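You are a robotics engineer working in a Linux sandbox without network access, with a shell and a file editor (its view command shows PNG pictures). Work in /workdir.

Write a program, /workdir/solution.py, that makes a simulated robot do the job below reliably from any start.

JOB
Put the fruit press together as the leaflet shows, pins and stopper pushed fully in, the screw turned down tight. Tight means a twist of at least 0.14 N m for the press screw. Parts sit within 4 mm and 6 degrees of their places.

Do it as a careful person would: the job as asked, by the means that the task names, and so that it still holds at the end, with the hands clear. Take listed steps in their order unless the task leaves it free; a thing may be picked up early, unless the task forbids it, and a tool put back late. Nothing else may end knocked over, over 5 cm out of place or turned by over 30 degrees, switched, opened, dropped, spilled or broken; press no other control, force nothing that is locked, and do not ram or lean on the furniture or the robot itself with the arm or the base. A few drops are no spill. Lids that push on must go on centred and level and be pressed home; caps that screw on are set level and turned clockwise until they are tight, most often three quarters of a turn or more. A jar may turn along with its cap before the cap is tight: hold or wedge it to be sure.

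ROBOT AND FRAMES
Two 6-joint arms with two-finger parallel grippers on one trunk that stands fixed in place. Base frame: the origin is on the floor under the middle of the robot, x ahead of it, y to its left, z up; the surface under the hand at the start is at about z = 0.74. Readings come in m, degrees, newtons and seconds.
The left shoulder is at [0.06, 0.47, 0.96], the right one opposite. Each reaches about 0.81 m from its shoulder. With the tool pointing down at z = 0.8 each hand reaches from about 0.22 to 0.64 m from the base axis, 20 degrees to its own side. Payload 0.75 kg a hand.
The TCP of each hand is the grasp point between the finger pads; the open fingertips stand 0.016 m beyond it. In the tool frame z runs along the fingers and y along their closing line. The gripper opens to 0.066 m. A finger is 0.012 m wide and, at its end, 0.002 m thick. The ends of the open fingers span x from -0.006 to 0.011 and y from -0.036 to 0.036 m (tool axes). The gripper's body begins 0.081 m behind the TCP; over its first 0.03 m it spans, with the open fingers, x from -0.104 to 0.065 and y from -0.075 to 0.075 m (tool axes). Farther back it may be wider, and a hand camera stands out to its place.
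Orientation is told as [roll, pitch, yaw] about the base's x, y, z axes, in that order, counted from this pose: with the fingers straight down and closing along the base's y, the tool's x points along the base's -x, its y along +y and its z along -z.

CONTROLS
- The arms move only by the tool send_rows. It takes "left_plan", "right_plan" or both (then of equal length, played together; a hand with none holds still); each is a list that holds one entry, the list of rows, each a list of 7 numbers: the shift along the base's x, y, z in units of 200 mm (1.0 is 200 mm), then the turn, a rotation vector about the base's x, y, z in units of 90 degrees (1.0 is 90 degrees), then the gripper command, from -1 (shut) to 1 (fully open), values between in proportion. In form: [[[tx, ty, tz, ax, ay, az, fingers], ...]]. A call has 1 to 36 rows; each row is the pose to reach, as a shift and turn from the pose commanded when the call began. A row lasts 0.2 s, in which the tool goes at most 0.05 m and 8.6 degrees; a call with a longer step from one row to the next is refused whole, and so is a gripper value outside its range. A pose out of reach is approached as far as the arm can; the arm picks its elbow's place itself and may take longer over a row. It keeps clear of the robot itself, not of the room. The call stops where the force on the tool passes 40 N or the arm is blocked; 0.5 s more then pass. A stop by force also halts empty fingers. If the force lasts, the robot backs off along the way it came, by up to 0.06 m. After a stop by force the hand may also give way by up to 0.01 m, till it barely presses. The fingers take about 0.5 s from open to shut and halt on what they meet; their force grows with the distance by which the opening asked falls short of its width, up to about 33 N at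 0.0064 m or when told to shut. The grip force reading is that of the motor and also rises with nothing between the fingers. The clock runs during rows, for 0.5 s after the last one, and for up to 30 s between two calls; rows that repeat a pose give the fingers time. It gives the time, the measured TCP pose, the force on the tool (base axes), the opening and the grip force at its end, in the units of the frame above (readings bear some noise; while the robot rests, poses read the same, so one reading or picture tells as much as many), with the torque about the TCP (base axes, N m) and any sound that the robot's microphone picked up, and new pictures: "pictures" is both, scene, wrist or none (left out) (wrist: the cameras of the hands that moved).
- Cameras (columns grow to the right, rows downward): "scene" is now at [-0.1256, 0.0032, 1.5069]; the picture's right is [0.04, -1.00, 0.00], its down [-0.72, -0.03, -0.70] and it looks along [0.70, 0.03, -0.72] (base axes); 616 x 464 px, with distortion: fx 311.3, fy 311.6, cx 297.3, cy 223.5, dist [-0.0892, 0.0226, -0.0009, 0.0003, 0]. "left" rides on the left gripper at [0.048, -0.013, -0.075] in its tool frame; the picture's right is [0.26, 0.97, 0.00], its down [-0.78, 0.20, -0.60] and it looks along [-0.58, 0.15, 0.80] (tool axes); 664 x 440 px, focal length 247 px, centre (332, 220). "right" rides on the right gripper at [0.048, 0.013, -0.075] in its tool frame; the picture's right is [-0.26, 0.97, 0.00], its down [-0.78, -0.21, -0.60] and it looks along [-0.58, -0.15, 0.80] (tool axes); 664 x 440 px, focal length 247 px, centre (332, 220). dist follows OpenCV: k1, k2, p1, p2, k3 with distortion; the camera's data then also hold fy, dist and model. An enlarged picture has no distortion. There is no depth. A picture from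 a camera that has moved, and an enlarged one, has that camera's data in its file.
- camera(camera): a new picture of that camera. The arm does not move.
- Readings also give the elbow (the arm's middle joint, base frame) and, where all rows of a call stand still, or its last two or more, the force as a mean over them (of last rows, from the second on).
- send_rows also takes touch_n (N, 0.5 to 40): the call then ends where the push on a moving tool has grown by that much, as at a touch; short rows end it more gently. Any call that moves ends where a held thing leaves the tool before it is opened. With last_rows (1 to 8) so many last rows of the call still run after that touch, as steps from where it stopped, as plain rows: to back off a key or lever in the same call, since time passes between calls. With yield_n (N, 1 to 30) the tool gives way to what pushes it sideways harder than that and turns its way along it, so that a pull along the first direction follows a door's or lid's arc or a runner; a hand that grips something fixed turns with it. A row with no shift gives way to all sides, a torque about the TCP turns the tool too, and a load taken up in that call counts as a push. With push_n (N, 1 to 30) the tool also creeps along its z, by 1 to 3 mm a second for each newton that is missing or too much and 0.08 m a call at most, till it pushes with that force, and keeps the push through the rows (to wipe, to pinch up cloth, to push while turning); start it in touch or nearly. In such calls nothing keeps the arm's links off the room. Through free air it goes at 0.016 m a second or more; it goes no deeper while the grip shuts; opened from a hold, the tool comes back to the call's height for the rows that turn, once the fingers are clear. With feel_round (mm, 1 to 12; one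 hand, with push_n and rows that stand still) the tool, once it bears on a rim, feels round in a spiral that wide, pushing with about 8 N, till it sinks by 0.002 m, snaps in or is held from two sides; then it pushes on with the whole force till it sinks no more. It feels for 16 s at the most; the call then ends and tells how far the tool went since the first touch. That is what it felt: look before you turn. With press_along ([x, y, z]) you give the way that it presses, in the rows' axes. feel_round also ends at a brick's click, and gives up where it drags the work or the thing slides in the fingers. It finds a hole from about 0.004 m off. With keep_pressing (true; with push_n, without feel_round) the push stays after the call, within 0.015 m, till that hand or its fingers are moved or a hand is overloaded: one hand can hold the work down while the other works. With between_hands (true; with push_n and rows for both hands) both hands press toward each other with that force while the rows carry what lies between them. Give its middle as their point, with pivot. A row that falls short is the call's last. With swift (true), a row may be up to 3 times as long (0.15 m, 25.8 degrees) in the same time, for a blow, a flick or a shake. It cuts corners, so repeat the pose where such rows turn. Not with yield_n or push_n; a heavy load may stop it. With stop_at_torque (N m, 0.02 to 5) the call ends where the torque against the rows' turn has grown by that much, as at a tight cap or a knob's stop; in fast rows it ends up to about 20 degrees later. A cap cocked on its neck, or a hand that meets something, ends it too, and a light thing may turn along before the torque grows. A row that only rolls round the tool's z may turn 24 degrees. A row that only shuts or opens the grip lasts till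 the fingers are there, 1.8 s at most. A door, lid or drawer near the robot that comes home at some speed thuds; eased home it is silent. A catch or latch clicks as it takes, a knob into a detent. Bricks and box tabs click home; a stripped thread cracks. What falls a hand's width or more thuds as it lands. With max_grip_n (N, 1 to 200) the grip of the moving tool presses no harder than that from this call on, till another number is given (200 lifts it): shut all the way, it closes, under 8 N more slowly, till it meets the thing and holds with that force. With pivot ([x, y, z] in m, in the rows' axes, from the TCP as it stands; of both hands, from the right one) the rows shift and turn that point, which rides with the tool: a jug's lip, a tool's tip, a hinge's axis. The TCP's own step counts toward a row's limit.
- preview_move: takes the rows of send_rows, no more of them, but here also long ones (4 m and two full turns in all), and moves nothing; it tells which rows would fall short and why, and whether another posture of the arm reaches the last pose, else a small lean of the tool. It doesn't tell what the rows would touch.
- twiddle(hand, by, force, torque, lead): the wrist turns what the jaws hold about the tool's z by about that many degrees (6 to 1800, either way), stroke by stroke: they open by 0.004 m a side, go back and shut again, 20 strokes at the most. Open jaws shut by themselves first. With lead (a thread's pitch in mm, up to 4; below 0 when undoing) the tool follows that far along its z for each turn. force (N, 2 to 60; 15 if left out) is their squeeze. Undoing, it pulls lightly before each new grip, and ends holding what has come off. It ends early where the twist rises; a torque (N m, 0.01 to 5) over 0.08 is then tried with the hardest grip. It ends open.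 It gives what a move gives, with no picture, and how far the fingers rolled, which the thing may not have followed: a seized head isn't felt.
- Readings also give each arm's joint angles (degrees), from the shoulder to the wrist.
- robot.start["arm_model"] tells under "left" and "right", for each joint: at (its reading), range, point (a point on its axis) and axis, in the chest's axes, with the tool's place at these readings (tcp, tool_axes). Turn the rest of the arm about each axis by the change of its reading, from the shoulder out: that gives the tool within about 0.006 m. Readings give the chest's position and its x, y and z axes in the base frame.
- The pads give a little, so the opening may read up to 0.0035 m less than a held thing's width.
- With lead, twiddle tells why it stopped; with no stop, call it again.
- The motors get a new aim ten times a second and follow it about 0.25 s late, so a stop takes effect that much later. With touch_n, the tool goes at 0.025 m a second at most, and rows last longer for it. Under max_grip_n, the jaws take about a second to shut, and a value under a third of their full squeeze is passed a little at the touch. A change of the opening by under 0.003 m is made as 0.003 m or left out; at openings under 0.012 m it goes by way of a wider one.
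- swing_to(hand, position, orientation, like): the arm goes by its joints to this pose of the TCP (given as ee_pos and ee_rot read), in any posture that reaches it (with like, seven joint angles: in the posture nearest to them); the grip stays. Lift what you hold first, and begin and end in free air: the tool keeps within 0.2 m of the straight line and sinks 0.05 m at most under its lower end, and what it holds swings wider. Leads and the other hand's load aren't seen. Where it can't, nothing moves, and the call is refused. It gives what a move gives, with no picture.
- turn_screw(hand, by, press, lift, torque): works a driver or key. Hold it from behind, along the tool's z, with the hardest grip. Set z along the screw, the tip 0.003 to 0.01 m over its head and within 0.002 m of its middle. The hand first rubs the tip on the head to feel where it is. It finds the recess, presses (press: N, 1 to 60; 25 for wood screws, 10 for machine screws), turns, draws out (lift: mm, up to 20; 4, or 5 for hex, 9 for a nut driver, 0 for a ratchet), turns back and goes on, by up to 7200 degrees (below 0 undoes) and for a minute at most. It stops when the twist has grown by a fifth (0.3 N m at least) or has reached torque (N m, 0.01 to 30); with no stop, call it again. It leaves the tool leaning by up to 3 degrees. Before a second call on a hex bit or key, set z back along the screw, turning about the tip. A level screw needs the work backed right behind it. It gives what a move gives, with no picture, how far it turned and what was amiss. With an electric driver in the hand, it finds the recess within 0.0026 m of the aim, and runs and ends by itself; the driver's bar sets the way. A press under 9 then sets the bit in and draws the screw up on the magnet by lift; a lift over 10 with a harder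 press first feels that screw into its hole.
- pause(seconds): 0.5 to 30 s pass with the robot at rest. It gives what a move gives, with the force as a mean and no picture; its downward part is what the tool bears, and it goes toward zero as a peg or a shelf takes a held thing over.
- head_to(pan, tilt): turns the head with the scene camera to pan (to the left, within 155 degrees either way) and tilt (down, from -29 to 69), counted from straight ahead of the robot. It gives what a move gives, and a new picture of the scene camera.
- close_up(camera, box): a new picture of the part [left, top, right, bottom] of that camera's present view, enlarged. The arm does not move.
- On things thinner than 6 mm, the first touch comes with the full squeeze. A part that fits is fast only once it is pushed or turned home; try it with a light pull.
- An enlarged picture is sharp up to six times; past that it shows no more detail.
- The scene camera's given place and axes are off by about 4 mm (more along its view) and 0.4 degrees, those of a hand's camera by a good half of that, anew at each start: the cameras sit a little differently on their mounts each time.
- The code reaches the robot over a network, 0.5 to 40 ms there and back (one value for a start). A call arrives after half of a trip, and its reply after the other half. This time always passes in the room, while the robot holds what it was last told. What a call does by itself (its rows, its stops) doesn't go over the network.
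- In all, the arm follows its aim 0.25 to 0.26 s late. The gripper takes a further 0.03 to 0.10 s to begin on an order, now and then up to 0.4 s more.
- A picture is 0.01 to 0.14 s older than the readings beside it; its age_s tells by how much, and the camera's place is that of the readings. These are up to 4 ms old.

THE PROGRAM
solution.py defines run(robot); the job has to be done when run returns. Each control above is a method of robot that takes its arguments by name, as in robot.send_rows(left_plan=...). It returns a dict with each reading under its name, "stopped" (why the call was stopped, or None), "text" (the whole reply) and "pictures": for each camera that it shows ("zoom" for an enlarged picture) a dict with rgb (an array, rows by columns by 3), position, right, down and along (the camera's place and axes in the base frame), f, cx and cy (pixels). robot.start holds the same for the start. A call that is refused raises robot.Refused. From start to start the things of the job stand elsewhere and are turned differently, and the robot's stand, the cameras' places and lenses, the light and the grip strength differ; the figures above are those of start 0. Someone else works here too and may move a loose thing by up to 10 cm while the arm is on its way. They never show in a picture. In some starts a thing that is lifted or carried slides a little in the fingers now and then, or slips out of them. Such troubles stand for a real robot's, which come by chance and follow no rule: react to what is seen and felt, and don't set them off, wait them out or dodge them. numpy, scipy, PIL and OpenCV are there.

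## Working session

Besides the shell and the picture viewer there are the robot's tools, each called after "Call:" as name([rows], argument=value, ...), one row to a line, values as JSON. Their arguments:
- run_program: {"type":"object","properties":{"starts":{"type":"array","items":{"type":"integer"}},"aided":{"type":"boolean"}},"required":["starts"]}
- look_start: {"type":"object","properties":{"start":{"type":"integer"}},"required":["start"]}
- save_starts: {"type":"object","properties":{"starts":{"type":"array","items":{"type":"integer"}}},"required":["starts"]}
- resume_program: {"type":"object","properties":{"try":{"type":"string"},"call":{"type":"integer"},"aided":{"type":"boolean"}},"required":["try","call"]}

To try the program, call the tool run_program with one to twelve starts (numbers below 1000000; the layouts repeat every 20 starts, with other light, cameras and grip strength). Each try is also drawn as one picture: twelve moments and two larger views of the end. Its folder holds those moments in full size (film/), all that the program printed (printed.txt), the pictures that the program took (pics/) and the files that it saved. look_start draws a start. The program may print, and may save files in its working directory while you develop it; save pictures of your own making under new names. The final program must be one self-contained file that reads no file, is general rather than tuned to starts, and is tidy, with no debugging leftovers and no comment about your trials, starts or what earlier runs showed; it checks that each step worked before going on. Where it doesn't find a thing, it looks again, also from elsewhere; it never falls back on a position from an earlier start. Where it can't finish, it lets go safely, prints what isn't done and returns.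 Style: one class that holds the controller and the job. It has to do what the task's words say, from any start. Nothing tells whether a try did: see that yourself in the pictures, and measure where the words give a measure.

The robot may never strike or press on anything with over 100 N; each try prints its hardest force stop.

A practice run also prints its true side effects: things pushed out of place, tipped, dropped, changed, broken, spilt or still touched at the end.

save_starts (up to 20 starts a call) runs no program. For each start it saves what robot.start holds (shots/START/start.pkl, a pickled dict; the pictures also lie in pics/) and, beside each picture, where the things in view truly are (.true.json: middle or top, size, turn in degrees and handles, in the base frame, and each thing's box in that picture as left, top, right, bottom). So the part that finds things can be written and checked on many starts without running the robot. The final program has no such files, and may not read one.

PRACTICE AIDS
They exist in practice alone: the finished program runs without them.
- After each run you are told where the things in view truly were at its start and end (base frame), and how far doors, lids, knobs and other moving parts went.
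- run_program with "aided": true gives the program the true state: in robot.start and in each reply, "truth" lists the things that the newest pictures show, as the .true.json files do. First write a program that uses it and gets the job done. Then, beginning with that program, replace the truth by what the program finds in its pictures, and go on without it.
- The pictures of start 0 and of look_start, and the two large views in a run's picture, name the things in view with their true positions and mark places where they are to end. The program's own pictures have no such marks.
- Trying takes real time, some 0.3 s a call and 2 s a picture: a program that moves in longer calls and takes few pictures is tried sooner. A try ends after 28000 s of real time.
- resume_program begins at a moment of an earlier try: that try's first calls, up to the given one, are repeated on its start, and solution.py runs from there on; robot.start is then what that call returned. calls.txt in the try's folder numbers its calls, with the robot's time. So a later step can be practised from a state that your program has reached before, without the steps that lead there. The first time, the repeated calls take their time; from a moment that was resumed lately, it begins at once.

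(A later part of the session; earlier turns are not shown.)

```bash
cd /workdir && cat src/g_job.py
```

```text
    # ------------------------------------------------------------ the job

    def say(self, *words):
        pass

    def slots(self):
        return [seat(self.pose['base'] @ at(yaw=yaw) @ at(STAVE_RADIUS, 0, SLOT_FLOOR), 12, 4, 0.75)
                for yaw in (22.5, 67.5, 157.5, 112.5, -67.5, -22.5, -112.5, -157.5)]

    def places(self):
        base = self.pose['base']
        ahead, shoulder, top = base[:3, 0], SLOT_FLOOR + STAVE_SHOULDER, SLOT_FLOOR + STAVE_TOP
        return {
            'wide hoop': seat(base @ at(z=PLATFORM), shoulder - PLATFORM, -10, 1,
                              lead=top - shoulder, most=-10, snug='stave'),
            'narrow hoop': seat(base @ at(z=shoulder), top - shoulder, 6, 1, most=6, snug='stave'),
            'plunger': seat(base @ at(z=PLATFORM), top - PLATFORM, 91, 1.2, tries=3),
            'cap': seat(base @ at(z=159), 12, 9, 1.2),
            'yoke': seat(base @ at(z=SOCKET_FLOOR, yaw=90), 50, 50, 0.75),
            'pin 0': seat(base @ PIN_HOLES[0] @ at(z=12), 24, 24, 0.75, ahead),
            'pin 1': seat(base @ PIN_HOLES[1] @ at(z=12), 24, 24, 0.75, ahead),
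            'screw': seat(pose_of(carry(self.pose['yoke'], 0.1884 * UP[None])[0], base[:3, :3]), 36, 35, 1.5,
                          turns=[yaw + half for half in (0, 180) for yaw in (15, 30, 45, 60)]),
            'stopper': seat(base @ SPOUT @ at(z=12), 24, 24, 1, ahead),
        }

    def way_to_rack(self, name):
        """The least awkward plan for standing a fallen stave in the rack, and the berth for it."""
        ways = self.ways_to_take(name)
        return cheapest([Record(cost=self.plan(name, berth, ways).cost, berth=berth) for berth in self.berths(name)])

    def stand_up(self, name):
        """Stand a fallen stave in the rack, and see which way round it stands there."""
        self.work_free(name)
        hand = self.move(name, self.way_to_rack(name).berth)
        views = [self.look(hand), *self.watch(name)]
        self.locate_hand(hand, views)
        self.review(views, name, twins('stave', self.pose[name]), 1)
        self.say('stood up', name, self.pose[name][:3, 2])

    def stave_cost(self, name, slot):
        """How awkward it is to use this stave now. One that has fallen waits unless it is handy or in the way."""
        if self.has_entered(name, slot):
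            return -999
        if is_upright(self.pose[name]):
            return min(self.plan(name, slot, self.ways_to_take(name, ['left'])).cost, 99)
        apart = np.linalg.norm((self.bounds(name) - self.pose['base'][:3, 3])[:, :2], axis=1).min()
        return -500 if apart < 0.075 or self.way_to_rack(name).cost < 15 else 98

    def choose_stave(self, slot, later):
        """The stave for this slot that leaves the easiest ones for the later slots, whose costs are given."""
        options = []
        for name in later:
            rest = np.array([later[other] for other in later if other != name], ndmin=2)
            options.append((self.stave_cost(name, slot) + rest[linear_sum_assignment(rest)].sum(), name))
        return min(options)[1]

    def set_staves(self):
        """Fill the open slots. A stave that has fallen over is stood in the rack again on its way."""
        staves = [name for name in HOLDERS if kind_of(name) == 'stave' and name not in self.done]
        slots = [slot for slot in self.slots()
                 if all(gap(slot.pose, place.pose)[0] > 8 for place in self.done.values())]
        costs = {name: [0] * len(slots) for name in staves}
        for name in staves:
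            if is_upright(self.pose[name]):
                ways = self.ways_to_take(name, ['left'], staves)
                costs[name] = [min(self.plan(name, slot, ways, staves).cost, 99) for slot in slots]
        for index, slot in enumerate(slots):
            name = self.choose_stave(slot, {name: row[index + 1:] for name, row in costs.items()})
            if not is_upright(self.pose[name]):
                self.stand_up(name)
                return self.set_staves()
            self.bring(name, slot)
            del costs[name]

    def straighten(self):
        """See that all staves stand upright. One that leans is pushed up, and a little farther if a hoop backs it."""
        staves = {name: slot for name, slot in self.done.items() if kind_of(name) == 'stave'}
        for attempt in range(14):
            self.clear_view()
            views = self.watch('plunger', self.bounds(*staves))
            for name, slot in list(staves.items()) * 2:
                self.review(views, name, postures('stave', slot.pose))
            leans = {name: np.degrees(self.pose[name][:3, 2] @ slot.pose[:3, 0]) for name, slot in staves.items()}
            self.say('leans', np.array(list(leans.values())))
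            name = max(leans, key=lambda name: abs(leans[name] - 0.4))
            if abs(leans[name] - 0.4) < 1.5 + 0.1 * attempt:
                return
            home = staves[name].pose
            if leans[name] > 0:
                lean, way, faces = 1, -1, [(1.7, 0, -8), (-0.3, 16, -3), (-0.3, -16, -3), (0.1, 14, 2), (0.1, -14, 2)]
            else:
                lean, way, faces = 2 if 'wide hoop' in self.done else -1, 1, [(-6.8, y, -9) for y in (0, 15, -15)]
            points = carry(self.pose[name] @ at(z=STAVE_TOP), np.array(faces) * MM)
            self.poke(name, home @ at(pitch=lean), points, way * home[:3, 0])
        raise RuntimeError('the staves do not stand upright')

    def crank_tool(self, azimuth):
        """The pose of the left hand that has its fingertips in the way of the screw's bar at this azimuth."""
        hub = carry(self.pose['screw'], BAR_HEIGHT * MM * UP[None])[0]
        heading = bearing(hub - SHOULDER['left'])
        heading += 0.25 * wrapped(azimuth - heading - 180)
        return self.fingertip(hub + turn('z', azimuth) @ (CRANK, 0, -0.007), tool_axes(heading, 57))

    def sweep(self, start, end, force=0):
        """Lead the fingertips clockwise round the screw. Returns the azimuth that they get to."""
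        azimuths = np.linspace(start, end, int((start - end) / 7) + 4)[1:].tolist() + [end] * 3 * (force > 3)
        self.trace('left', map(self.crank_tool, azimuths), force * turn('z', end - 90)[:, 0])
        tip = carry(self.pose['left'], FINGERTIP[None] * MM)[0]
        return end + wrapped(bearing(tip - self.pose['screw'][:3, 3]) - end)

    def sight_screw(self):
        """Find how the yoke leans and how the screw stands in it."""
        views = [self.look('left'), self.look('scene', self.bounds('screw', 'yoke'))]
        self.put('yoke', self.done['yoke'].pose)
        self.locate_hand('left', views, {'yoke': spread((1.3, 0.8, 0.5), (0.3, 1.5, 0.3))})
        share = self.review(views, 'screw', postures('screw', self.pose['screw'])).overall
        self.say('screw %.2f' % share, (inverse(self.pose['base']) @ self.pose['screw'])[:3, 3] * 1e3, bearing(self.pose['screw'][:3, 1]) % 180)
        if share < 0.4:
            raise RuntimeError('the screw is not seen in the yoke')

    def to_go(self):
        """By about how many degrees the screw has to be turned until it bears on the cap."""
        return (self.pose['screw'][2, 3] - TABLE - (CAP_TOP + 1) * MM) / LEAD * 360

    def stroke(self):
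        """Push the bar round by half a turn, harder where it resists. Tells whether it stood the hardest push."""
        facing = bearing(SHOULDER['left'] - self.pose['screw'][:3, 3])
        bar, end = facing + wrapped(bearing(self.pose['screw'][:3, 1]) - facing, 180), facing - 107
        self.travel('left', shifted(self.crank_tool(bar + 35), 0.035 * UP))
        self.sight_screw()
        bar += wrapped(bearing(self.pose['screw'][:3, 1]) - bar, 180)
        self.glide('left', self.crank_tool(bar + 35))
        finger, force = self.sweep(bar + 35, np.clip(bar + 100 - self.to_go(), end, bar + 20)), 2
        while finger > end + 5 and force <= TIGHTENING_FORCE:
            before, finger = finger, self.sweep(finger, finger - (10 if force < 3 else 2), force)
            self.say('step', force, finger, self.arms['left'].force)
            if before - finger < 3:
                force += 6 if self.arms['left'].adrift else 2
            elif before - finger > 8:
                force = max(force - 2, 2)
        turned = finger - 12 - bar
        self.put('screw', self.pose['screw'] @ at(z=turned / 360 * LEAD / MM, yaw=turned))
        self.glide('left', self.crank_tool(finger + 10), push=STILL)
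        self.glide('left', shifted(self.pose['left'], 0.035 * UP))
        return force > TIGHTENING_FORCE

    def tighten(self):
        """Turn the screw down by its bar with the shut fingertips until it is on the cap and gives way no more."""
        self.park('right')
        self.parent['screw'], self.arms['left'].grip = 'yoke', 0
        self.shaken = {'pin 0', 'pin 1'}
        for _ in range(16):
            if self.stroke():
                self.sight_screw()
                if self.to_go() < 70:
                    self.tight = True
                    return
        raise RuntimeError('the screw does not get tight')

    def stand_yoke_up(self):
        """Cranking leaves the yoke leaning in its sockets; a push at a leg brings it upright."""
        home = self.done['yoke'].pose
        for _ in range(4):
            self.clear_view()
            views = self.watch('yoke', self.bounds('screw', 'yoke', 'base'))
            self.review(views, 'yoke', [home @ at(z=25) @ at(roll=lean) @ at(z=-25) for lean in (0, 1.8, -1.8)])
            off = carry(inverse(home) @ self.pose['yoke'], np.array([(0, 0, 0.212)]))[0, 1]
            self.say('yoke off', off * 1e3)
            if abs(off) < 0.002:
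                return
            points = carry(self.pose['yoke'], np.array([(leg, np.sign(off) * 7, 190) for leg in (-98, 98)]) * MM)
            self.poke('yoke', home, points, -np.sign(off) * home[:3, 1])

    def is_free(self, name, pose, berth):
        """Whether no other thing comes so near to a part at this pose, the table and its holder aside."""
        holder = HOLDERS.get(name, [None])[0] if is_upright(pose) else None
        around = self.solids([thing for thing in self.others(name) if thing != holder])
        return distances(carry(pose, self.shape[name].skin), *around).min() > berth

    def berths(self, name):
        """The free places in the holder that a stave, the yoke or the screw came in."""
        kind = kind_of(name)
        depth, least = {'stave': (11.6, 6), 'yoke': (41.8, 41), 'screw': (42, 41)}.get(kind, (0, 0))
        poses = [self.pose[holder] @ pose for other, (holder, pose) in HOLDERS.items() if kind_of(other) == kind]
        return [seat(pose, depth, least, 0.75, turns=(0, 180)) for pose in poses
                if depth and self.is_free(name, pose, 0.008)]

    def spots(self, name, stances):
        """Free places for putting a part down: its berths, then the table between the two arms."""
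        yield from self.berths(name)
        for y, x, stance in product((0, 60, -60, 120, -120, 180, -180, 260, -260), (340, 280, 400), stances):
            pose = at(x, y, TABLE / MM) @ stance
            if self.is_free(name, pose, 0.03):
                yield seat(pose, 0, 0, 2)

    def work_free(self, name):
        """Push a part about until there is a fair grasp on it."""
        self.strayed.add(name)
        for _ in range(8):
            if cheapest(self.ways_to_take(name)).cost < 25 or not self.shove(name):
                return
            self.lost.add(name)
            self.take_stock()

    def restage(self, name, place):
        """Move a part to a spot from where one grasp serves to bring it to its place."""
        known, ways, options = self.pose[name], self.ways_to_take(name), []
        stances = [stance for stance in STEADY[kind_of(name)] if abs(stance[1, 2]) < 0.01 and stance[2, 2] > -0.9]
        for spot in self.spots(name, stances):
            first = self.plan(name, spot, ways)
            if first.cost < np.inf:
                self.put(name, spot.pose)
                options.append(Record(cost=first.cost + min(self.plan(name, place).cost, 99), first=first, spot=spot))
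                self.put(name, known)
                self.say('spot', spot.pose[:3, 3], spot.pose[:3, 2], first.cost, options[-1].cost)
                if cheapest(options).cost < 10 + 2 * len(options) or len(options) > 20:
                    break
        if not options:
            raise RuntimeError(f'no grasp serves for the {name}')
        best = cheapest(options)
        self.take(name, best.first)
        self.leave(best.first.hand, best.spot)
        if not self.sight(best.first.hand, name):
            self.lost.add(name)
            raise RuntimeError(f'the {name} has not stayed where it was put')

    def move(self, name, place):
        """Take a part to a place and leave it there. Returns the hand that did it."""
        plan = self.plan(name, place)
        if plan.cost > 30:
            self.work_free(name)
            plan = self.plan(name, place)
        if plan.cost > 30:
            self.restage(name, place)
            plan = self.plan(name, place)
        if plan.cost < np.inf:
            self.say('>>', name, plan.hand, plan.cost, plan.grasp.pose[:3, 3] * 1e3, plan.grasp.pose[:3, 2], plan.grasp.bother)
        self.take(name, plan)
        self.leave(plan.hand, place)
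        self.tried[plan.key] -= 1
        return plan.hand

    def has_entered(self, name, place):
        """Whether a part stands in the way that leads into its place."""
        short, aside, lean = self.shortfall(name, place)
        return aside < 5 and lean < 12 and -3 < short < (place.depth + place.lead) / MM - 2

    def shortfall(self, name, place):
        """How far a part is short of its place and how far beside it, in millimetres, and by how much it leans."""
        miss = (place.pose - self.pose[name])[:3, 3] / MM
        lean = np.degrees(np.linalg.norm(np.cross(place.pose[:3, 2], self.pose[name][:3, 2])))
        return miss @ place.axis, np.linalg.norm(np.cross(miss, place.axis)), lean

    def push_in(self, name, place, force):
        """Push a part that is short of its place: a pin is gripped for that, others are pressed down from above."""
        if place.axis @ UP > -0.5:
            plan = self.plan(name, place)
            self.say('regrip', name, plan.cost)
            self.grip(name, plan)
            self.push_home(plan.hand, place)
            self.let_go(plan.hand)
            self.tried[plan.key] -= 0.9
            return plan.hand
        skin = self.bounds(name)
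        top = skin[skin[:, 2] > skin[:, 2].max() - 0.002]
        points = top[::len(top) // 6 + 1] if 'hoop' in name else [top.mean(axis=0)]
        return self.poke(name, self.homed(name, place), points, -UP, force, place.snug)

    def sight_seat(self, name, place, hand=None):
        """Fit a part on its way into its place, with a hand that is near it or else with a clear view.

        Returns the share of its edges that were met.
        """
        if hand:
            views = [self.look(hand), *self.watch(name)]
            self.locate_hand(hand, views, {name: self.looseness(name)})
        else:
            self.clear_view()
            self.put(name, self.homed(name, place))
            views = self.watch(name)
        guesses = postures(kind_of(name), self.pose[name])
        guesses += [shifted(guesses[0], -out * place.axis)
                    for out in np.arange(0, place.depth + place.lead + 0.004, 0.005)]
        share = self.review(views, name, guesses).overall
        self.say('<< seat', name, hand, 'share %.2f short %.1f aside %.1f lean %.1f' % (share, *self.shortfall(name, place)))
        return share

    def press_in(self, name, place, hand):
        """See that a part sits in its place, and push it there if need be. A hand before a pin would hide it."""
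        for force in (2, 4, 7, 10, None):
            seen = place.axis @ UP < -0.5 and self.sight_seat(name, place, hand) > 0.55
            if not (seen or self.sight_seat(name, place) > 0.4) or self.shortfall(name, place)[1] > 8:
                self.lost.add(name)
                raise RuntimeError(f'the {name} is not seen in its place')
            if self.shortfall(name, place)[0] < 2.8:
                return
            if force:
                hand = self.push_in(name, place, force)
        raise RuntimeError(f'the {name} does not go fully in')

    def bring(self, name, place):
        """Bring a part into its place. One that has got there half way is taken anew if it can be, else pushed on."""
        if self.has_entered(name, place) and (self.shortfall(name, place)[0] < 2 or self.plan(name, place).cost > 30):
            place.pose, hand = self.homed(name, place), 'left'
        else:
            hand = self.move(name, place)
        self.press_in(name, place, hand)
        self.done[name] = place
        self.mark(name)

    def build(self):
        """Do the job. After a mishap, take stock and go on from what is there, unless it keeps failing at one step."""
        failures = Counter()
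        while max(failures.values(), default=0) < ATTEMPTS:
            try:
                self.prepare(sum(failures.values()))
                self.assemble()
                print('The press is put together.')
                return
            except (RuntimeError, ValueError, self.robot.Refused) as mishap:
                print(f'Mishap: {mishap}.')
                failures[len(self.undone())] += 1
                self.mark('mishap')
        for step in (self.free_hands, self.free_hands, self.clear_view):
            with suppress(RuntimeError, ValueError, self.robot.Refused):
                step()
        print('Not done:', ', '.join(self.undone()) or 'the last check')

    def assemble(self):
        """Go through the leaflet's steps that are not done yet."""
        self.set_staves()
        for name in STEPS:
            if name not in self.done:
                self.take_stock()
                if name in ('wide hoop', 'narrow hoop', 'plunger'):
                    self.straighten()
                self.bring(name, self.places()[name])
        if not self.tight:
            self.tighten()
            self.mark('tight')
        self.stand_yoke_up()
        for name in sorted(self.shaken):
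            self.press_in(name, self.done[name], self.push_in(name, self.done[name], 0))
            self.shaken.discard(name)
        if 'stopper' not in self.done:
            self.bring('stopper', self.places()['stopper'])
        self.take_stock()

    def put_away(self, hand):
        """Put down what the hand holds at the first spot that it can get it to, at worst just as it hangs."""
        arm = self.arms[hand]
        name = arm.holds
        if self.lift(hand, arm.way_back):
            with suppress(RuntimeError):
                self.lost.add(name)
                self.sight_load(hand, 2)
                self.lost.discard(name)
        if not self.grips(hand) or self.room(self.bounds(name), self.obstacles(hand)) < -0.003:
            self.let_go(hand)
        else:
            stances = [stance for stance in STEADY[kind_of(name)] if abs(stance[1, 2]) < 0.01]
            hanging = [rested(kind_of(name), at(yaw=yaw) @ self.pose[name]) for yaw in (0, 45, -45)]
            for spot in chain(self.spots(name, stances), self.spots(name, hanging)):
                if spot.depth and (name in self.lost or self.tried[name] > 1):
                    continue
                if self.way_to_unload(hand, spot).cost < 30:
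                    self.tried[name] += 1
                    self.leave(hand, spot)
                    break
            else:
                raise RuntimeError(f'there is no spot for the {name}')
        self.lost.add(name)

    def free_hands(self):
        for hand, arm in self.arms.items():
            if arm.holds:
                self.put_away(hand)

    def prepare(self, attempt):
        """Get to know the table and the hands, unless that is done; then make sure of where everything is."""
        if not self.ready:
            for hand in SIDE:
                self.wake(hand)
            self.survey(attempt)
            for hand in SIDE:
                self.calibrate(hand)
                self.park(hand)
            self.ready = True
        self.free_hands()
        self.take_stock()
        self.mark('ready')

    def undone(self):
        return [name for name in PARTS if name not in self.done] + ['tightening the screw'] * (not self.tight)
```

```bash
cd /workdir && cat src/f_handling.py
```

```text
    # ------------------------------------------------------------ choosing grasps

    def strain(self, hand, pose, hull, obstacles):
        """How awkward a pose of the hand is: zero with room and reach to spare, infinite with none."""
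        joints = self.joints_for(hand, pose)
        if joints is None or joints[2] < 26:
            return np.inf
        room = self.arm_room(hand, joints, hull, obstacles)
        spare = np.array([(66 - joints[1]) / 7, (joints[2] - 22) / 32, (joints[4] - 6) / 16,
                          (168 - abs(joints[3:]).max()) / 20, (room + 0.0005) / 0.006])
        return np.maximum(1 / spare - 1, 0).sum() if spare.min() > 0 else np.inf

    def leaned(self, hand, pose, degrees):
        """The tool turned about its point so that the wrist comes nearer to the shoulder."""
        axis = unit(np.cross(pose[:3, 2], pose[:3, 3] - SHOULDER[hand]))
        return twisted(pose, np.r_[0, 0, 0, np.radians(degrees) * axis])

    def way_to_take(self, hand, name, grasp, obstacles):
        """The least awkward pose for this grasp on the part where it is. Poses are in the part's frame."""
        hull, options = self.hull(hand, grasp.opening), []
        for yaw in TURNS[kind_of(name)]:
            meant = at(yaw=yaw) @ grasp.pose
            for lean in (0, 3, 6):
                tool = self.leaned(hand, self.pose[name] @ meant, lean)
                options.append(Record(cost=self.strain(hand, tool, hull, obstacles) + lean / 6, hand=hand, grasp=grasp,
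                                      meant=meant, tool=inverse(self.pose[name]) @ tool))
                if options[-1].cost < 0.5 + lean / 6:
                    break
        return cheapest(options)

    def grasps_on(self, name):
        return GRASPS[kind_of(name)] + RESCUES.get(kind_of(name), []) * (name in self.strayed)

    def ways_to_take(self, name, hands=SIDE, ignore=()):
        """The grasps that can be had on a part, the least awkward first; one that was tried before counts as worse."""
        obstacles, ways = self.solids([thing for thing in self.things() if thing not in ignore]), []
        for hand, (index, grasp) in product(hands, enumerate(self.grasps_on(name))):
            way = self.way_to_take(hand, name, grasp, obstacles)
            way.key = name, hand, index
            way.cost += grasp.bother + self.tried[way.key]
            if way.cost < np.inf:
                ways.append(way)
        return sorted(ways, key=lambda way: way.cost)

    def way_to_leave(self, hand, name, tool, width, place, ignore=()):
        """The least awkward turn of the part in its place, and depth for letting go, with the tool so on the part."""
        obstacles = self.solids([thing for thing in self.things()
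                                 if thing not in (name, *ignore) and kind_of(thing) != place.snug])
        hull, options, best = self.hull(hand, width + 0.004), [], Record(cost=np.inf)
        for yaw in place.turns or TURNS[kind_of(name)]:
            mouth = shifted(place.pose @ at(yaw=yaw), -place.depth * place.axis)
            before = self.strain(hand, shifted(mouth, -(place.lead + 0.015) * place.axis) @ tool, hull, obstacles) / 2
            for depth in np.unique(np.minimum(place.least + np.array([0, 3, 6, 12]) * MM, place.most)):
                cost = before + (place.most - depth) / 0.02
                if cost < np.inf:
                    cost += self.strain(hand, shifted(mouth, depth * place.axis) @ tool, hull, obstacles)
                options.append(Record(cost=cost, mouth=mouth, depth=depth))
        for option in sorted(options, key=lambda option: option.cost):
            if option.cost < best.cost:
                room = min(self.room(carry(shifted(option.mouth, depth * place.axis) @ tool, hull), obstacles)
                           for depth in np.arange(-place.lead - 0.025, option.depth, 0.008))
                option.cost += max(0.004 / (room + 0.001) - 1, 0) if room > -0.001 else np.inf
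                best = cheapest([best, option])
        return best

    def way_to_unload(self, hand, place):
        """The way to leave the held part in a place, as it sits in the fingers now."""
        arm = self.arms[hand]
        return self.way_to_leave(hand, arm.holds, inverse(self.pose[arm.holds]) @ self.pose[hand], arm.width, place)

    def plan(self, name, place, ways=None, ignore=()):
        """Of the ways to take a part, the one that is least awkward for bringing it to a place."""
        best = Record(cost=np.inf)
        for way in self.ways_to_take(name) if ways is None else ways:
            if way.cost < best.cost:
                tool = inverse(squared(way.meant, way.tool)) @ way.tool
                leave = self.way_to_leave(way.hand, name, tool, way.grasp.width, place, ignore)
                best = cheapest([best, Record(**vars(way) | {'cost': way.cost + leave.cost})])
        return best

    def way_out(self, hand, pose, width):
        """A shift that takes the open fingers clear of what lies between them."""
        hull, obstacles, options = self.hull(hand, width), self.obstacles(hand), []
        for angle in range(-90, 91, 15):
            shift = -0.04 * pose[:3, :3] @ turn('y', angle)[:, 2]
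            if shift[2] > -0.003:
                costs = [self.strain(hand, shifted(pose, share * shift), hull, obstacles) for share in (0.2, 0.5, 1)]
                options.append((np.minimum(costs, 50).sum() + abs(angle) / 200 - 10 * shift[2], shift))
        return min(options, key=lambda option: option[0])[1]

    # ------------------------------------------------------------ taking and placing

    def sight(self, hand, name, body=None, doubt=None, around=(), slides=()):
        """Look at a part with the hand's and the scene's camera, and fit the hand and the body that bears the part.

        The body may be well off its known pose, or have slid down by so much; only level edges can vouch for that.
        Tells whether the part was seen.
        """
        body, doubt = (name, self.looseness(name)) if body is None else (body, doubt)
        points = np.concatenate([self.bounds(name), *around])
        views = [self.look(hand)]
        views += self.watch(name, points) if around or name in self.strayed else [self.look('scene', points)]
        result = self.fit(views, {hand: self.hand_spread(hand), body: doubt})
        first = pose = self.pose[body]
        best = self.match(views, body)
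        for slide, scale in ((0, 1), (0, 4), *product(slides, [2])):
            self.put(body, shifted(first, -slide * UP))
            trial = self.fit(views, {body: scale * doubt}, self.visible(body))
            vouched = abs(self.pose[body] - pose)[2, 3] < 0.0025 or trial.level_evidence > best.level_evidence + 4
            if vouched and trial.evidence > best.evidence + 1.5 + 0.04 * trial.shown:
                best, pose = trial, self.pose[body]
        self.put(body, pose)
        if pose is not first:
            result = self.fit(views, {hand: self.hand_spread(hand), body: doubt}, hunt=False)
        if result.overall > 0.45:
            self.learn(hand, result)
        self.last_sight = result
        return result.share[name] > 0.45

    def slack(self, hand, scale):
        """The twists by which the held part may be off its known pose in the fingers."""
        self.pose[f'{hand} grip'] = self.pose[hand]
        return spread(scale * np.array([1, 0.4, 1]), scale * np.array([1, 1.5, 0.7]), self.pose[hand][:3, :3])

    def sight_load(self, hand, scale=1.0, around=()):
        """Find how the held part sits in the fingers; it may have slid or swung there."""
        name = self.arms[hand].holds
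        if not self.grips(hand):
            raise RuntimeError(f'the {name} has slipped out of the fingers')
        if not self.sight(hand, name, f'{hand} grip', self.slack(hand, scale), around, (0.004, 0.008, 0.012, 0.017)):
            held, pads = self.pose[name], self.pose[hand] @ at(z=8)
            guesses = [shifted(pads @ at(pitch=swing) @ inverse(pads) @ held, -slide * UP)
                       for swing in range(-70, 71, 7) for slide in (0, 0.007)]
            self.strayed.add(name)
            points = np.concatenate([carry(pose, self.shape[name].skin) for pose in guesses])
            views = [self.look(hand), *self.watch(name, points)]
            if self.review(views, name, guesses).overall < 0.5:
                self.put(name, held)
                raise RuntimeError(f'the {name} is not seen in the fingers')

    def grips(self, hand):
        """Whether the fingers still stand as far apart as on the part that they took."""
        arm = self.arms[hand]
        return arm.holds is not None and arm.width > max(arm.held_width - 0.006, 0.001)

    def grip(self, name, plan):
        """Shut the fingers on a part; where that fails, they open and draw back."""
        if plan.cost == np.inf:
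            raise RuntimeError(f'no grasp serves for the {name}')
        hand, grasp, arm = plan.hand, plan.grasp, self.arms[plan.hand]
        self.park(OTHER[hand])
        shift = self.way_out(hand, self.pose[name] @ plan.tool, grasp.opening)
        arm.grip = grasp.opening
        self.travel(hand, shifted(self.pose[name] @ plan.tool, shift))
        if not self.sight(hand, name):
            self.lost.add(name)
            raise RuntimeError(f'the {name} is not where it was')
        self.tried[plan.key] += 1
        tool = self.pose[name] @ plan.tool
        self.glide(hand, tool, push=STILL if name in self.strayed else None)
        self.settle(hand, hand, tool, tool[:3, 2], 0.0015, 3)
        if gap(self.pose[hand], tool)[0] > 4 and name in self.strayed:
            self.set_fingers(hand, max(grasp.width + 0.005, 0.0125))
            self.glide(hand, tool, 0.003, STILL)
        if gap(self.pose[hand], tool)[0] < 6:
            self.set_fingers(hand, 0)
            if max(grasp.width - 0.006, 0.001) < arm.width < grasp.width + 0.003:
                self.hold(hand, name, self.pose[name] @ plan.meant)
                return
        self.set_fingers(hand, grasp.opening)
        self.glide(hand, shifted(self.pose[hand], shift), push=STILL)
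        self.lost.add(name)
        raise RuntimeError(f'the fingers have missed the {name}')

    def take(self, name, plan):
        self.grip(name, plan)
        if not self.lift(plan.hand):
            self.let_go(plan.hand)
            self.lost.add(name)
            raise RuntimeError(f'the {name} has not come along')
        self.sight_load(plan.hand, 2)

    def hold(self, hand, name, meant):
        """Let a part ride on the hand, squared up between the fingers as the grasp was meant."""
        arm = self.arms[hand]
        self.put(name, squared(meant, self.pose[hand]) @ self.pose[name])
        self.parent[name], arm.holds, arm.held_width, arm.way_back = f'{hand} grip', name, arm.width, UP
        self.strayed.discard(name)

    def rub(self, hand, pose, axis, radius, force):
        """Lead the held part once round a small circle about a pose, rocking it and pushing it along the axis."""
        across = np.linalg.svd(axis[None])[2][1:]
        angles = np.linspace(0, 2.4 * np.pi, int(10 + 3 * radius / MM))
        twists = [radius * np.r_[(np.cos(angle), np.sin(angle)) @ across, 6 * np.sin(2.3 * angle) * axis]
                  for angle in angles]
        self.trace(hand, [self.tool_for(hand, twisted(pose, twist)) for twist in twists + [np.zeros(6)]], force * axis)

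    def slide(self, hand, origin, axis, goal, force=0):
        """Lead the held part along a line, to so far from its origin; where it binds, rub it and push harder.

        Returns how far it has got.
        """
        name, stalls, patience = self.arms[hand].holds, 0, 5
        reached = (self.pose[name] - origin)[:3, 3] @ axis
        while reached < goal - 0.0016 and patience and self.grips(hand):
            step = min(goal - reached, 0.004 if stalls else np.clip(reached, 0.009, 0.02))
            pose, push = shifted(origin, (reached + step) * axis), force + (0, 1, 2.5, 4, 6)[stalls]
            if stalls < 2:
                self.glide(hand, self.tool_for(hand, pose), 0.004, push * axis)
            else:
                self.rub(hand, pose, axis, 0.0015, push)
            before, reached = reached, (self.pose[name] - origin)[:3, 3] @ axis
            stalls = stalls + 1 if reached - before < step / 2 else 0
            patience -= bool(stalls)
            self.say('slid', stalls, twist_between(origin, self.pose[name]))
        return reached

    def lift(self, hand, way=UP):
        """Draw the held part out of what it stands in. Tells whether it came."""
        name = self.arms[hand].holds
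        points, obstacles = self.bounds(name), self.obstacles(hand)
        length = next((length for length in np.arange(0.025, 0.11, 0.005)
                       if self.room(points + length * way, obstacles) > 0.012), 0.03)
        return self.slide(hand, self.pose[name], way, length, 1.5 * way[2]) > length - 0.012 and self.grips(hand)

    def let_go(self, hand):
        """Open the fingers as far as there is room for them, and draw back. In a narrow place they open gently."""
        arm = self.arms[hand]
        obstacles = self.obstacles(hand, [arm.holds])
        widths = np.clip(arm.width + np.array([24, 18, 13, 9, 6, 3.5]) * MM, 0.0125, OPEN)
        opening = next((width for width in widths
                        if self.room(carry(self.pose[hand], self.hull(hand, width)), obstacles) > 0.004), widths[-1])
        if arm.holds:
            self.parent[arm.holds], arm.holds = None, None
        if opening < arm.width + 0.005:
            self.set_fingers(hand, opening - 0.0035)
        self.set_fingers(hand, opening)
        self.glide(hand, shifted(self.pose[hand], self.way_out(hand, self.pose[hand], opening)), 0.006, STILL)

    def tool_for(self, hand, pose):
        """The pose of the tool that brings its load to this pose."""
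        return pose @ inverse(self.pose[self.arms[hand].holds]) @ self.pose[hand]

    def find_mouth(self, hand, mouth, axis, entered, radii):
        """Press the held part against the mouth of its place, then rub it round. Tells whether it went in so far."""
        def depth():
            return (self.pose[self.arms[hand].holds] - mouth)[:3, 3] @ axis

        for force in (0, 1):
            if depth() < entered:
                self.glide(hand, self.tool_for(hand, shifted(mouth, (entered + 0.001) * axis)), 0.003, force * axis)
                self.say('pressed', twist_between(mouth, self.pose[self.arms[hand].holds]))
        for radius in radii:
            if depth() < entered and self.grips(hand):
                self.rub(hand, shifted(mouth, min(depth() + 0.0025, entered + 0.001) * axis), axis, radius * MM, 2)
                self.say('rubbed', twist_between(mouth, self.pose[self.arms[hand].holds]))
        return depth() >= entered

    def advance(self, hand, place, leave, around):
        """Slide the held part on for as long as it is seen to go straight. Tells whether it may be let go."""
        name, depth = self.arms[hand].holds, -np.inf
        while True:
            if self.slide(hand, leave.mouth, place.axis, leave.depth) > leave.depth + 0.0015 < place.depth - 0.0015:
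                goal = shifted(leave.mouth, (leave.depth + 0.0005) * place.axis)
                self.glide(hand, self.tool_for(hand, goal), 0.002, STILL)
            self.sight_load(hand, 0.7, around)
            self.say('in', leave.depth * 1000, twist_between(leave.mouth, self.pose[name]))
            before, depth = depth, (self.pose[name] - leave.mouth)[:3, 3] @ place.axis
            aside, lean = gap(shifted(leave.mouth, depth * place.axis), self.pose[name])
            if aside > (3 + place.lead / 0.02 if depth < 0.015 else 6) or lean > 3.5 or depth < before + 0.005:
                return False
            if depth > min(leave.depth - 0.0025, place.least + 0.002):
                return True

    def insert(self, hand, place, leave):
        """Lead the held part into its place, far enough for letting go. Returns the pose that it should sink to."""
        arm, axis = self.arms[hand], place.axis
        name = arm.holds
        around, entered = [carry(leave.mouth, self.shape[name].skin)], min(0.003, leave.depth - 0.0015)
        self.travel(hand, self.tool_for(hand, shifted(leave.mouth, (-place.lead - 0.025) * axis)))
        arm.way_back = -axis
        self.sight_load(hand, 1, around)
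        for attempt in range(place.tries):
            if attempt:
                self.slide(hand, leave.mouth, -axis, 0.009 - entered, 1)
            before = shifted(leave.mouth, (entered - 0.007) * axis)
            self.glide(hand, self.tool_for(hand, before), push=STILL if attempt else None)
            self.sight_load(hand, 0.5, around)
            self.settle(hand, name, shifted(before, 0.001 * axis), axis, place.play, 3)
            self.say('settled', twist_between(leave.mouth, self.pose[name]))
            radii = (1.2, 2.4, 3.6)[:attempt + 2]
            if self.find_mouth(hand, leave.mouth, axis, entered, radii) and self.advance(hand, place, leave, around):
                return shifted(leave.mouth, place.depth * axis)
        raise RuntimeError(f'the {name} does not go in')

    def homed(self, name, place):
        """The pose in its place that is nearest to how a part is turned now."""
        pose = self.pose[name]
        return twisted(pose, np.r_[(place.pose - pose)[:3, 3], np.cross(pose[:3, 2], place.pose[:3, 2])])

    def push_home(self, hand, place):
        """Push the held part along its axis, harder as long as it is not seen to be fully in."""
        name = self.arms[hand].holds
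        for force in (5, 8, 11):
            goal = shifted(self.homed(name, place), 0.0005 * place.axis - 0.0007 * UP)
            self.glide(hand, self.tool_for(hand, goal), 0.001, force * place.axis)
            self.sight(hand, name, f'{hand} grip', self.slack(hand, 1), [self.bounds(name)])
            self.say('pushed', force, twist_between(self.homed(name, place), self.pose[name]))
            if (place.pose - self.pose[name])[:3, 3] @ place.axis < 0.001:
                break

    def set_down(self, hand, pose):
        """Put the held part on the table."""
        arm = self.arms[hand]
        name = arm.holds
        self.travel(hand, self.tool_for(hand, shifted(pose, 0.025 * UP)))
        if name not in self.lost:
            self.sight_load(hand)
        self.glide(hand, self.tool_for(hand, shifted(pose, 0.004 * UP)), push=STILL)
        self.glide(hand, self.tool_for(hand, pose), 0.002, -1.5 * UP)
        self.set_fingers(hand, max(arm.width + 0.006, 0.0125))
        self.let_go(hand)
        self.strayed.add(name)

    def leave(self, hand, place):
        """Leave the held part in a place."""
        name, way = self.arms[hand].holds, self.way_to_unload(hand, place)
        self.say('leave', way.cost)
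        if way.cost == np.inf:
            raise RuntimeError(f'the {name} cannot be put in its place as it is held')
        if place.depth == 0:
            self.set_down(hand, way.mouth)
            return
        home = self.insert(hand, place, way)
        if place.axis @ UP > -0.5:
            self.push_home(hand, place)
        self.let_go(hand)
        self.put(name, home)
        self.strayed.discard(name)
        place.pose = home

    def fingertip(self, point, axes):
        """The pose of the tool that has its shut fingertips at a point."""
        return pose_of(point, axes) @ at(*-FINGERTIP)

    def way_to_poke(self, name, goal, points, way, snug):
        """The least awkward hand and tool poses for pushing a part at a point, the given way, to a goal."""
        around = self.solids([thing for thing in self.things() if thing != name and kind_of(thing) != snug])
        now, then = ((pose @ self.shape[name].frames, self.shape[name].sizes) for pose in (self.pose[name], goal))
        options = []
        choice = product(points, SIDE, range(-60, 61, 20), range(15, 76, 10), (0, 180))
        for index, (point, hand, swing, tilt, roll) in enumerate(choice):
            tool = self.fingertip(point, tool_axes(bearing(point - SHOULDER[hand]) + swing, tilt, roll))
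            if self.joints_for(hand, tool) is not None:
                hull = self.hull(hand, 0)
                back = next((length for length in np.arange(0.004, 0.04, 0.002)
                             if self.room(carry(tool, hull) - length * way, now) > 0.0035), np.inf)
                if back < np.inf:
                    ahead = next((length for length in np.arange(-back, 0.04, 0.0005)
                                  if self.room(carry(tool, hull) + length * way, then) < 0), 0.04)
                    start, end = shifted(tool, -back * way), shifted(tool, ahead * way)
                    poses = start, end, shifted(start, 0.025 * UP)
                    cost = sum(self.strain(hand, pose, hull, around) for pose in poses)
                    cost += back / 0.004 + 0.3 * (roll == 180) + 5 * (ahead == 0.04) + 2 * self.tried[name, index]
                    cost += (point[2] - min(other[2] for other in points)) / 0.004
                    options.append(Record(cost=cost, hand=hand, index=index, start=start, end=end))
        return cheapest(options)

    def shoves(self, name):
        """Pushes that slide a part along the table: at which point, which way, and the move that should follow."""
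        points, around = self.bounds(name), self.solids(self.others(name))
        middle = pose_of(points.mean(axis=0), np.eye(3))
        levers, least = (points - middle[:3, 3]) * (1, 1, 0), min(self.room(points, around), 0) - 0.0015
        inertia = 0.6 * (levers ** 2).sum(axis=1).mean()
        for heading, share in product(range(0, 360, 30), (0, -0.7, 0.7)):
            way, across, _ = turn('z', heading + bearing(self.pose[name][:3, 2])).T
            aside = levers @ across
            met = np.argsort(levers @ way + 2 * abs(aside - share * aside.max()))[:4]
            point, lever = points[met].mean(axis=0), levers[met].mean(axis=0)
            point[2] = max(point[2], TABLE + 0.008)
            shift = (inertia * way + (lever @ way) * lever) / (inertia + lever @ lever)
            twist, move = np.r_[shift, np.cross(lever, shift) / inertia], None
            for length in (0.012, 0.024, 0.036):
                farther = twisted(middle, length * twist) @ inverse(middle)
                if self.room(carry(farther, points), around) < least:
                    break
                move = farther
            if move is not None:
                yield point, way, move

    def shove(self, name):
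        """Push a part toward more room and easier reach. Tells whether a finger could get to it."""
        tools = self.pose[name] @ np.array([at(yaw=yaw) @ grasp.pose for grasp in self.grasps_on(name)
                                            for yaw in TURNS[kind_of(name)]])
        tools = tools[(abs(tools[:, 2, 1]) < 0.3) & (tools[:, 2, 2] < -0.4)]
        wrists = tools[:, :3, 3] - WRIST * tools[:, :3, 2] if len(tools) else self.bounds(name)
        posts = np.array([SHOULDER[hand] + (0, 0.08 * side, 0.15) for hand, side in SIDE.items()])
        around, options = self.solids(self.others(name)), []
        for point, way, move in self.shoves(name):
            reach = np.linalg.norm(carry(move, wrists)[:, None] - posts, axis=2).min()
            room = distances(carry(move, self.bounds(name)), *around).min()
            key = name, *np.round(point / 0.02), *np.round(2 * way)
            options.append(Record(cost=max(reach, 0.5) - min(room, 0.03) / 2 + 0.03 * self.tried[key], key=key,
                                  push=(move @ self.pose[name], [point], way)))
        reach = np.linalg.norm(wrists[:, None] - posts, axis=2).min()
        now = max(reach, 0.5) - min(distances(self.bounds(name), *around).min(), 0.03) / 2
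        for option in sorted(options, key=lambda option: option.cost):
            if option.cost < now and self.way_to_poke(name, *option.push, '').cost < 40:
                self.say('shove', name, option.cost, option.push[1][0], option.push[2])
                self.tried[option.key] += 1
                self.poke(name, *option.push)
                return True
        return False

    def poke(self, name, goal, points, way, force=0, snug=''):
        """Push a part at a point with the shut fingertips, the given way, to a goal. Returns the hand that did it."""
        plan = self.way_to_poke(name, goal, points, way, snug)
        self.say('poke', name, plan.cost, *((plan.hand, plan.start[:3, 2], gap(plan.start, plan.end)[0]) if plan.cost < np.inf else ()))
        if plan.cost == np.inf:
            raise RuntimeError(f'no finger gets to the {name}')
        hand = plan.hand
        self.tried[name, plan.index] += 1
        self.park(OTHER[hand])
        self.arms[hand].grip = 0
        self.travel(hand, shifted(plan.start, 0.025 * UP))
        self.sight(hand, name)
        self.glide(hand, plan.start, 0.006)
        self.settle(hand, hand, plan.start, way, 0.0015, 2)
        self.glide(hand, plan.end, 0.002, force * way)
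        self.say('poked', twist_between(plan.end, self.pose[hand]))
        self.glide(hand, shifted(self.pose[hand], -0.007 * way), 0.004, STILL)
        self.glide(hand, shifted(self.pose[hand], 0.03 * UP))
        self.put(name, goal)
        return hand
```

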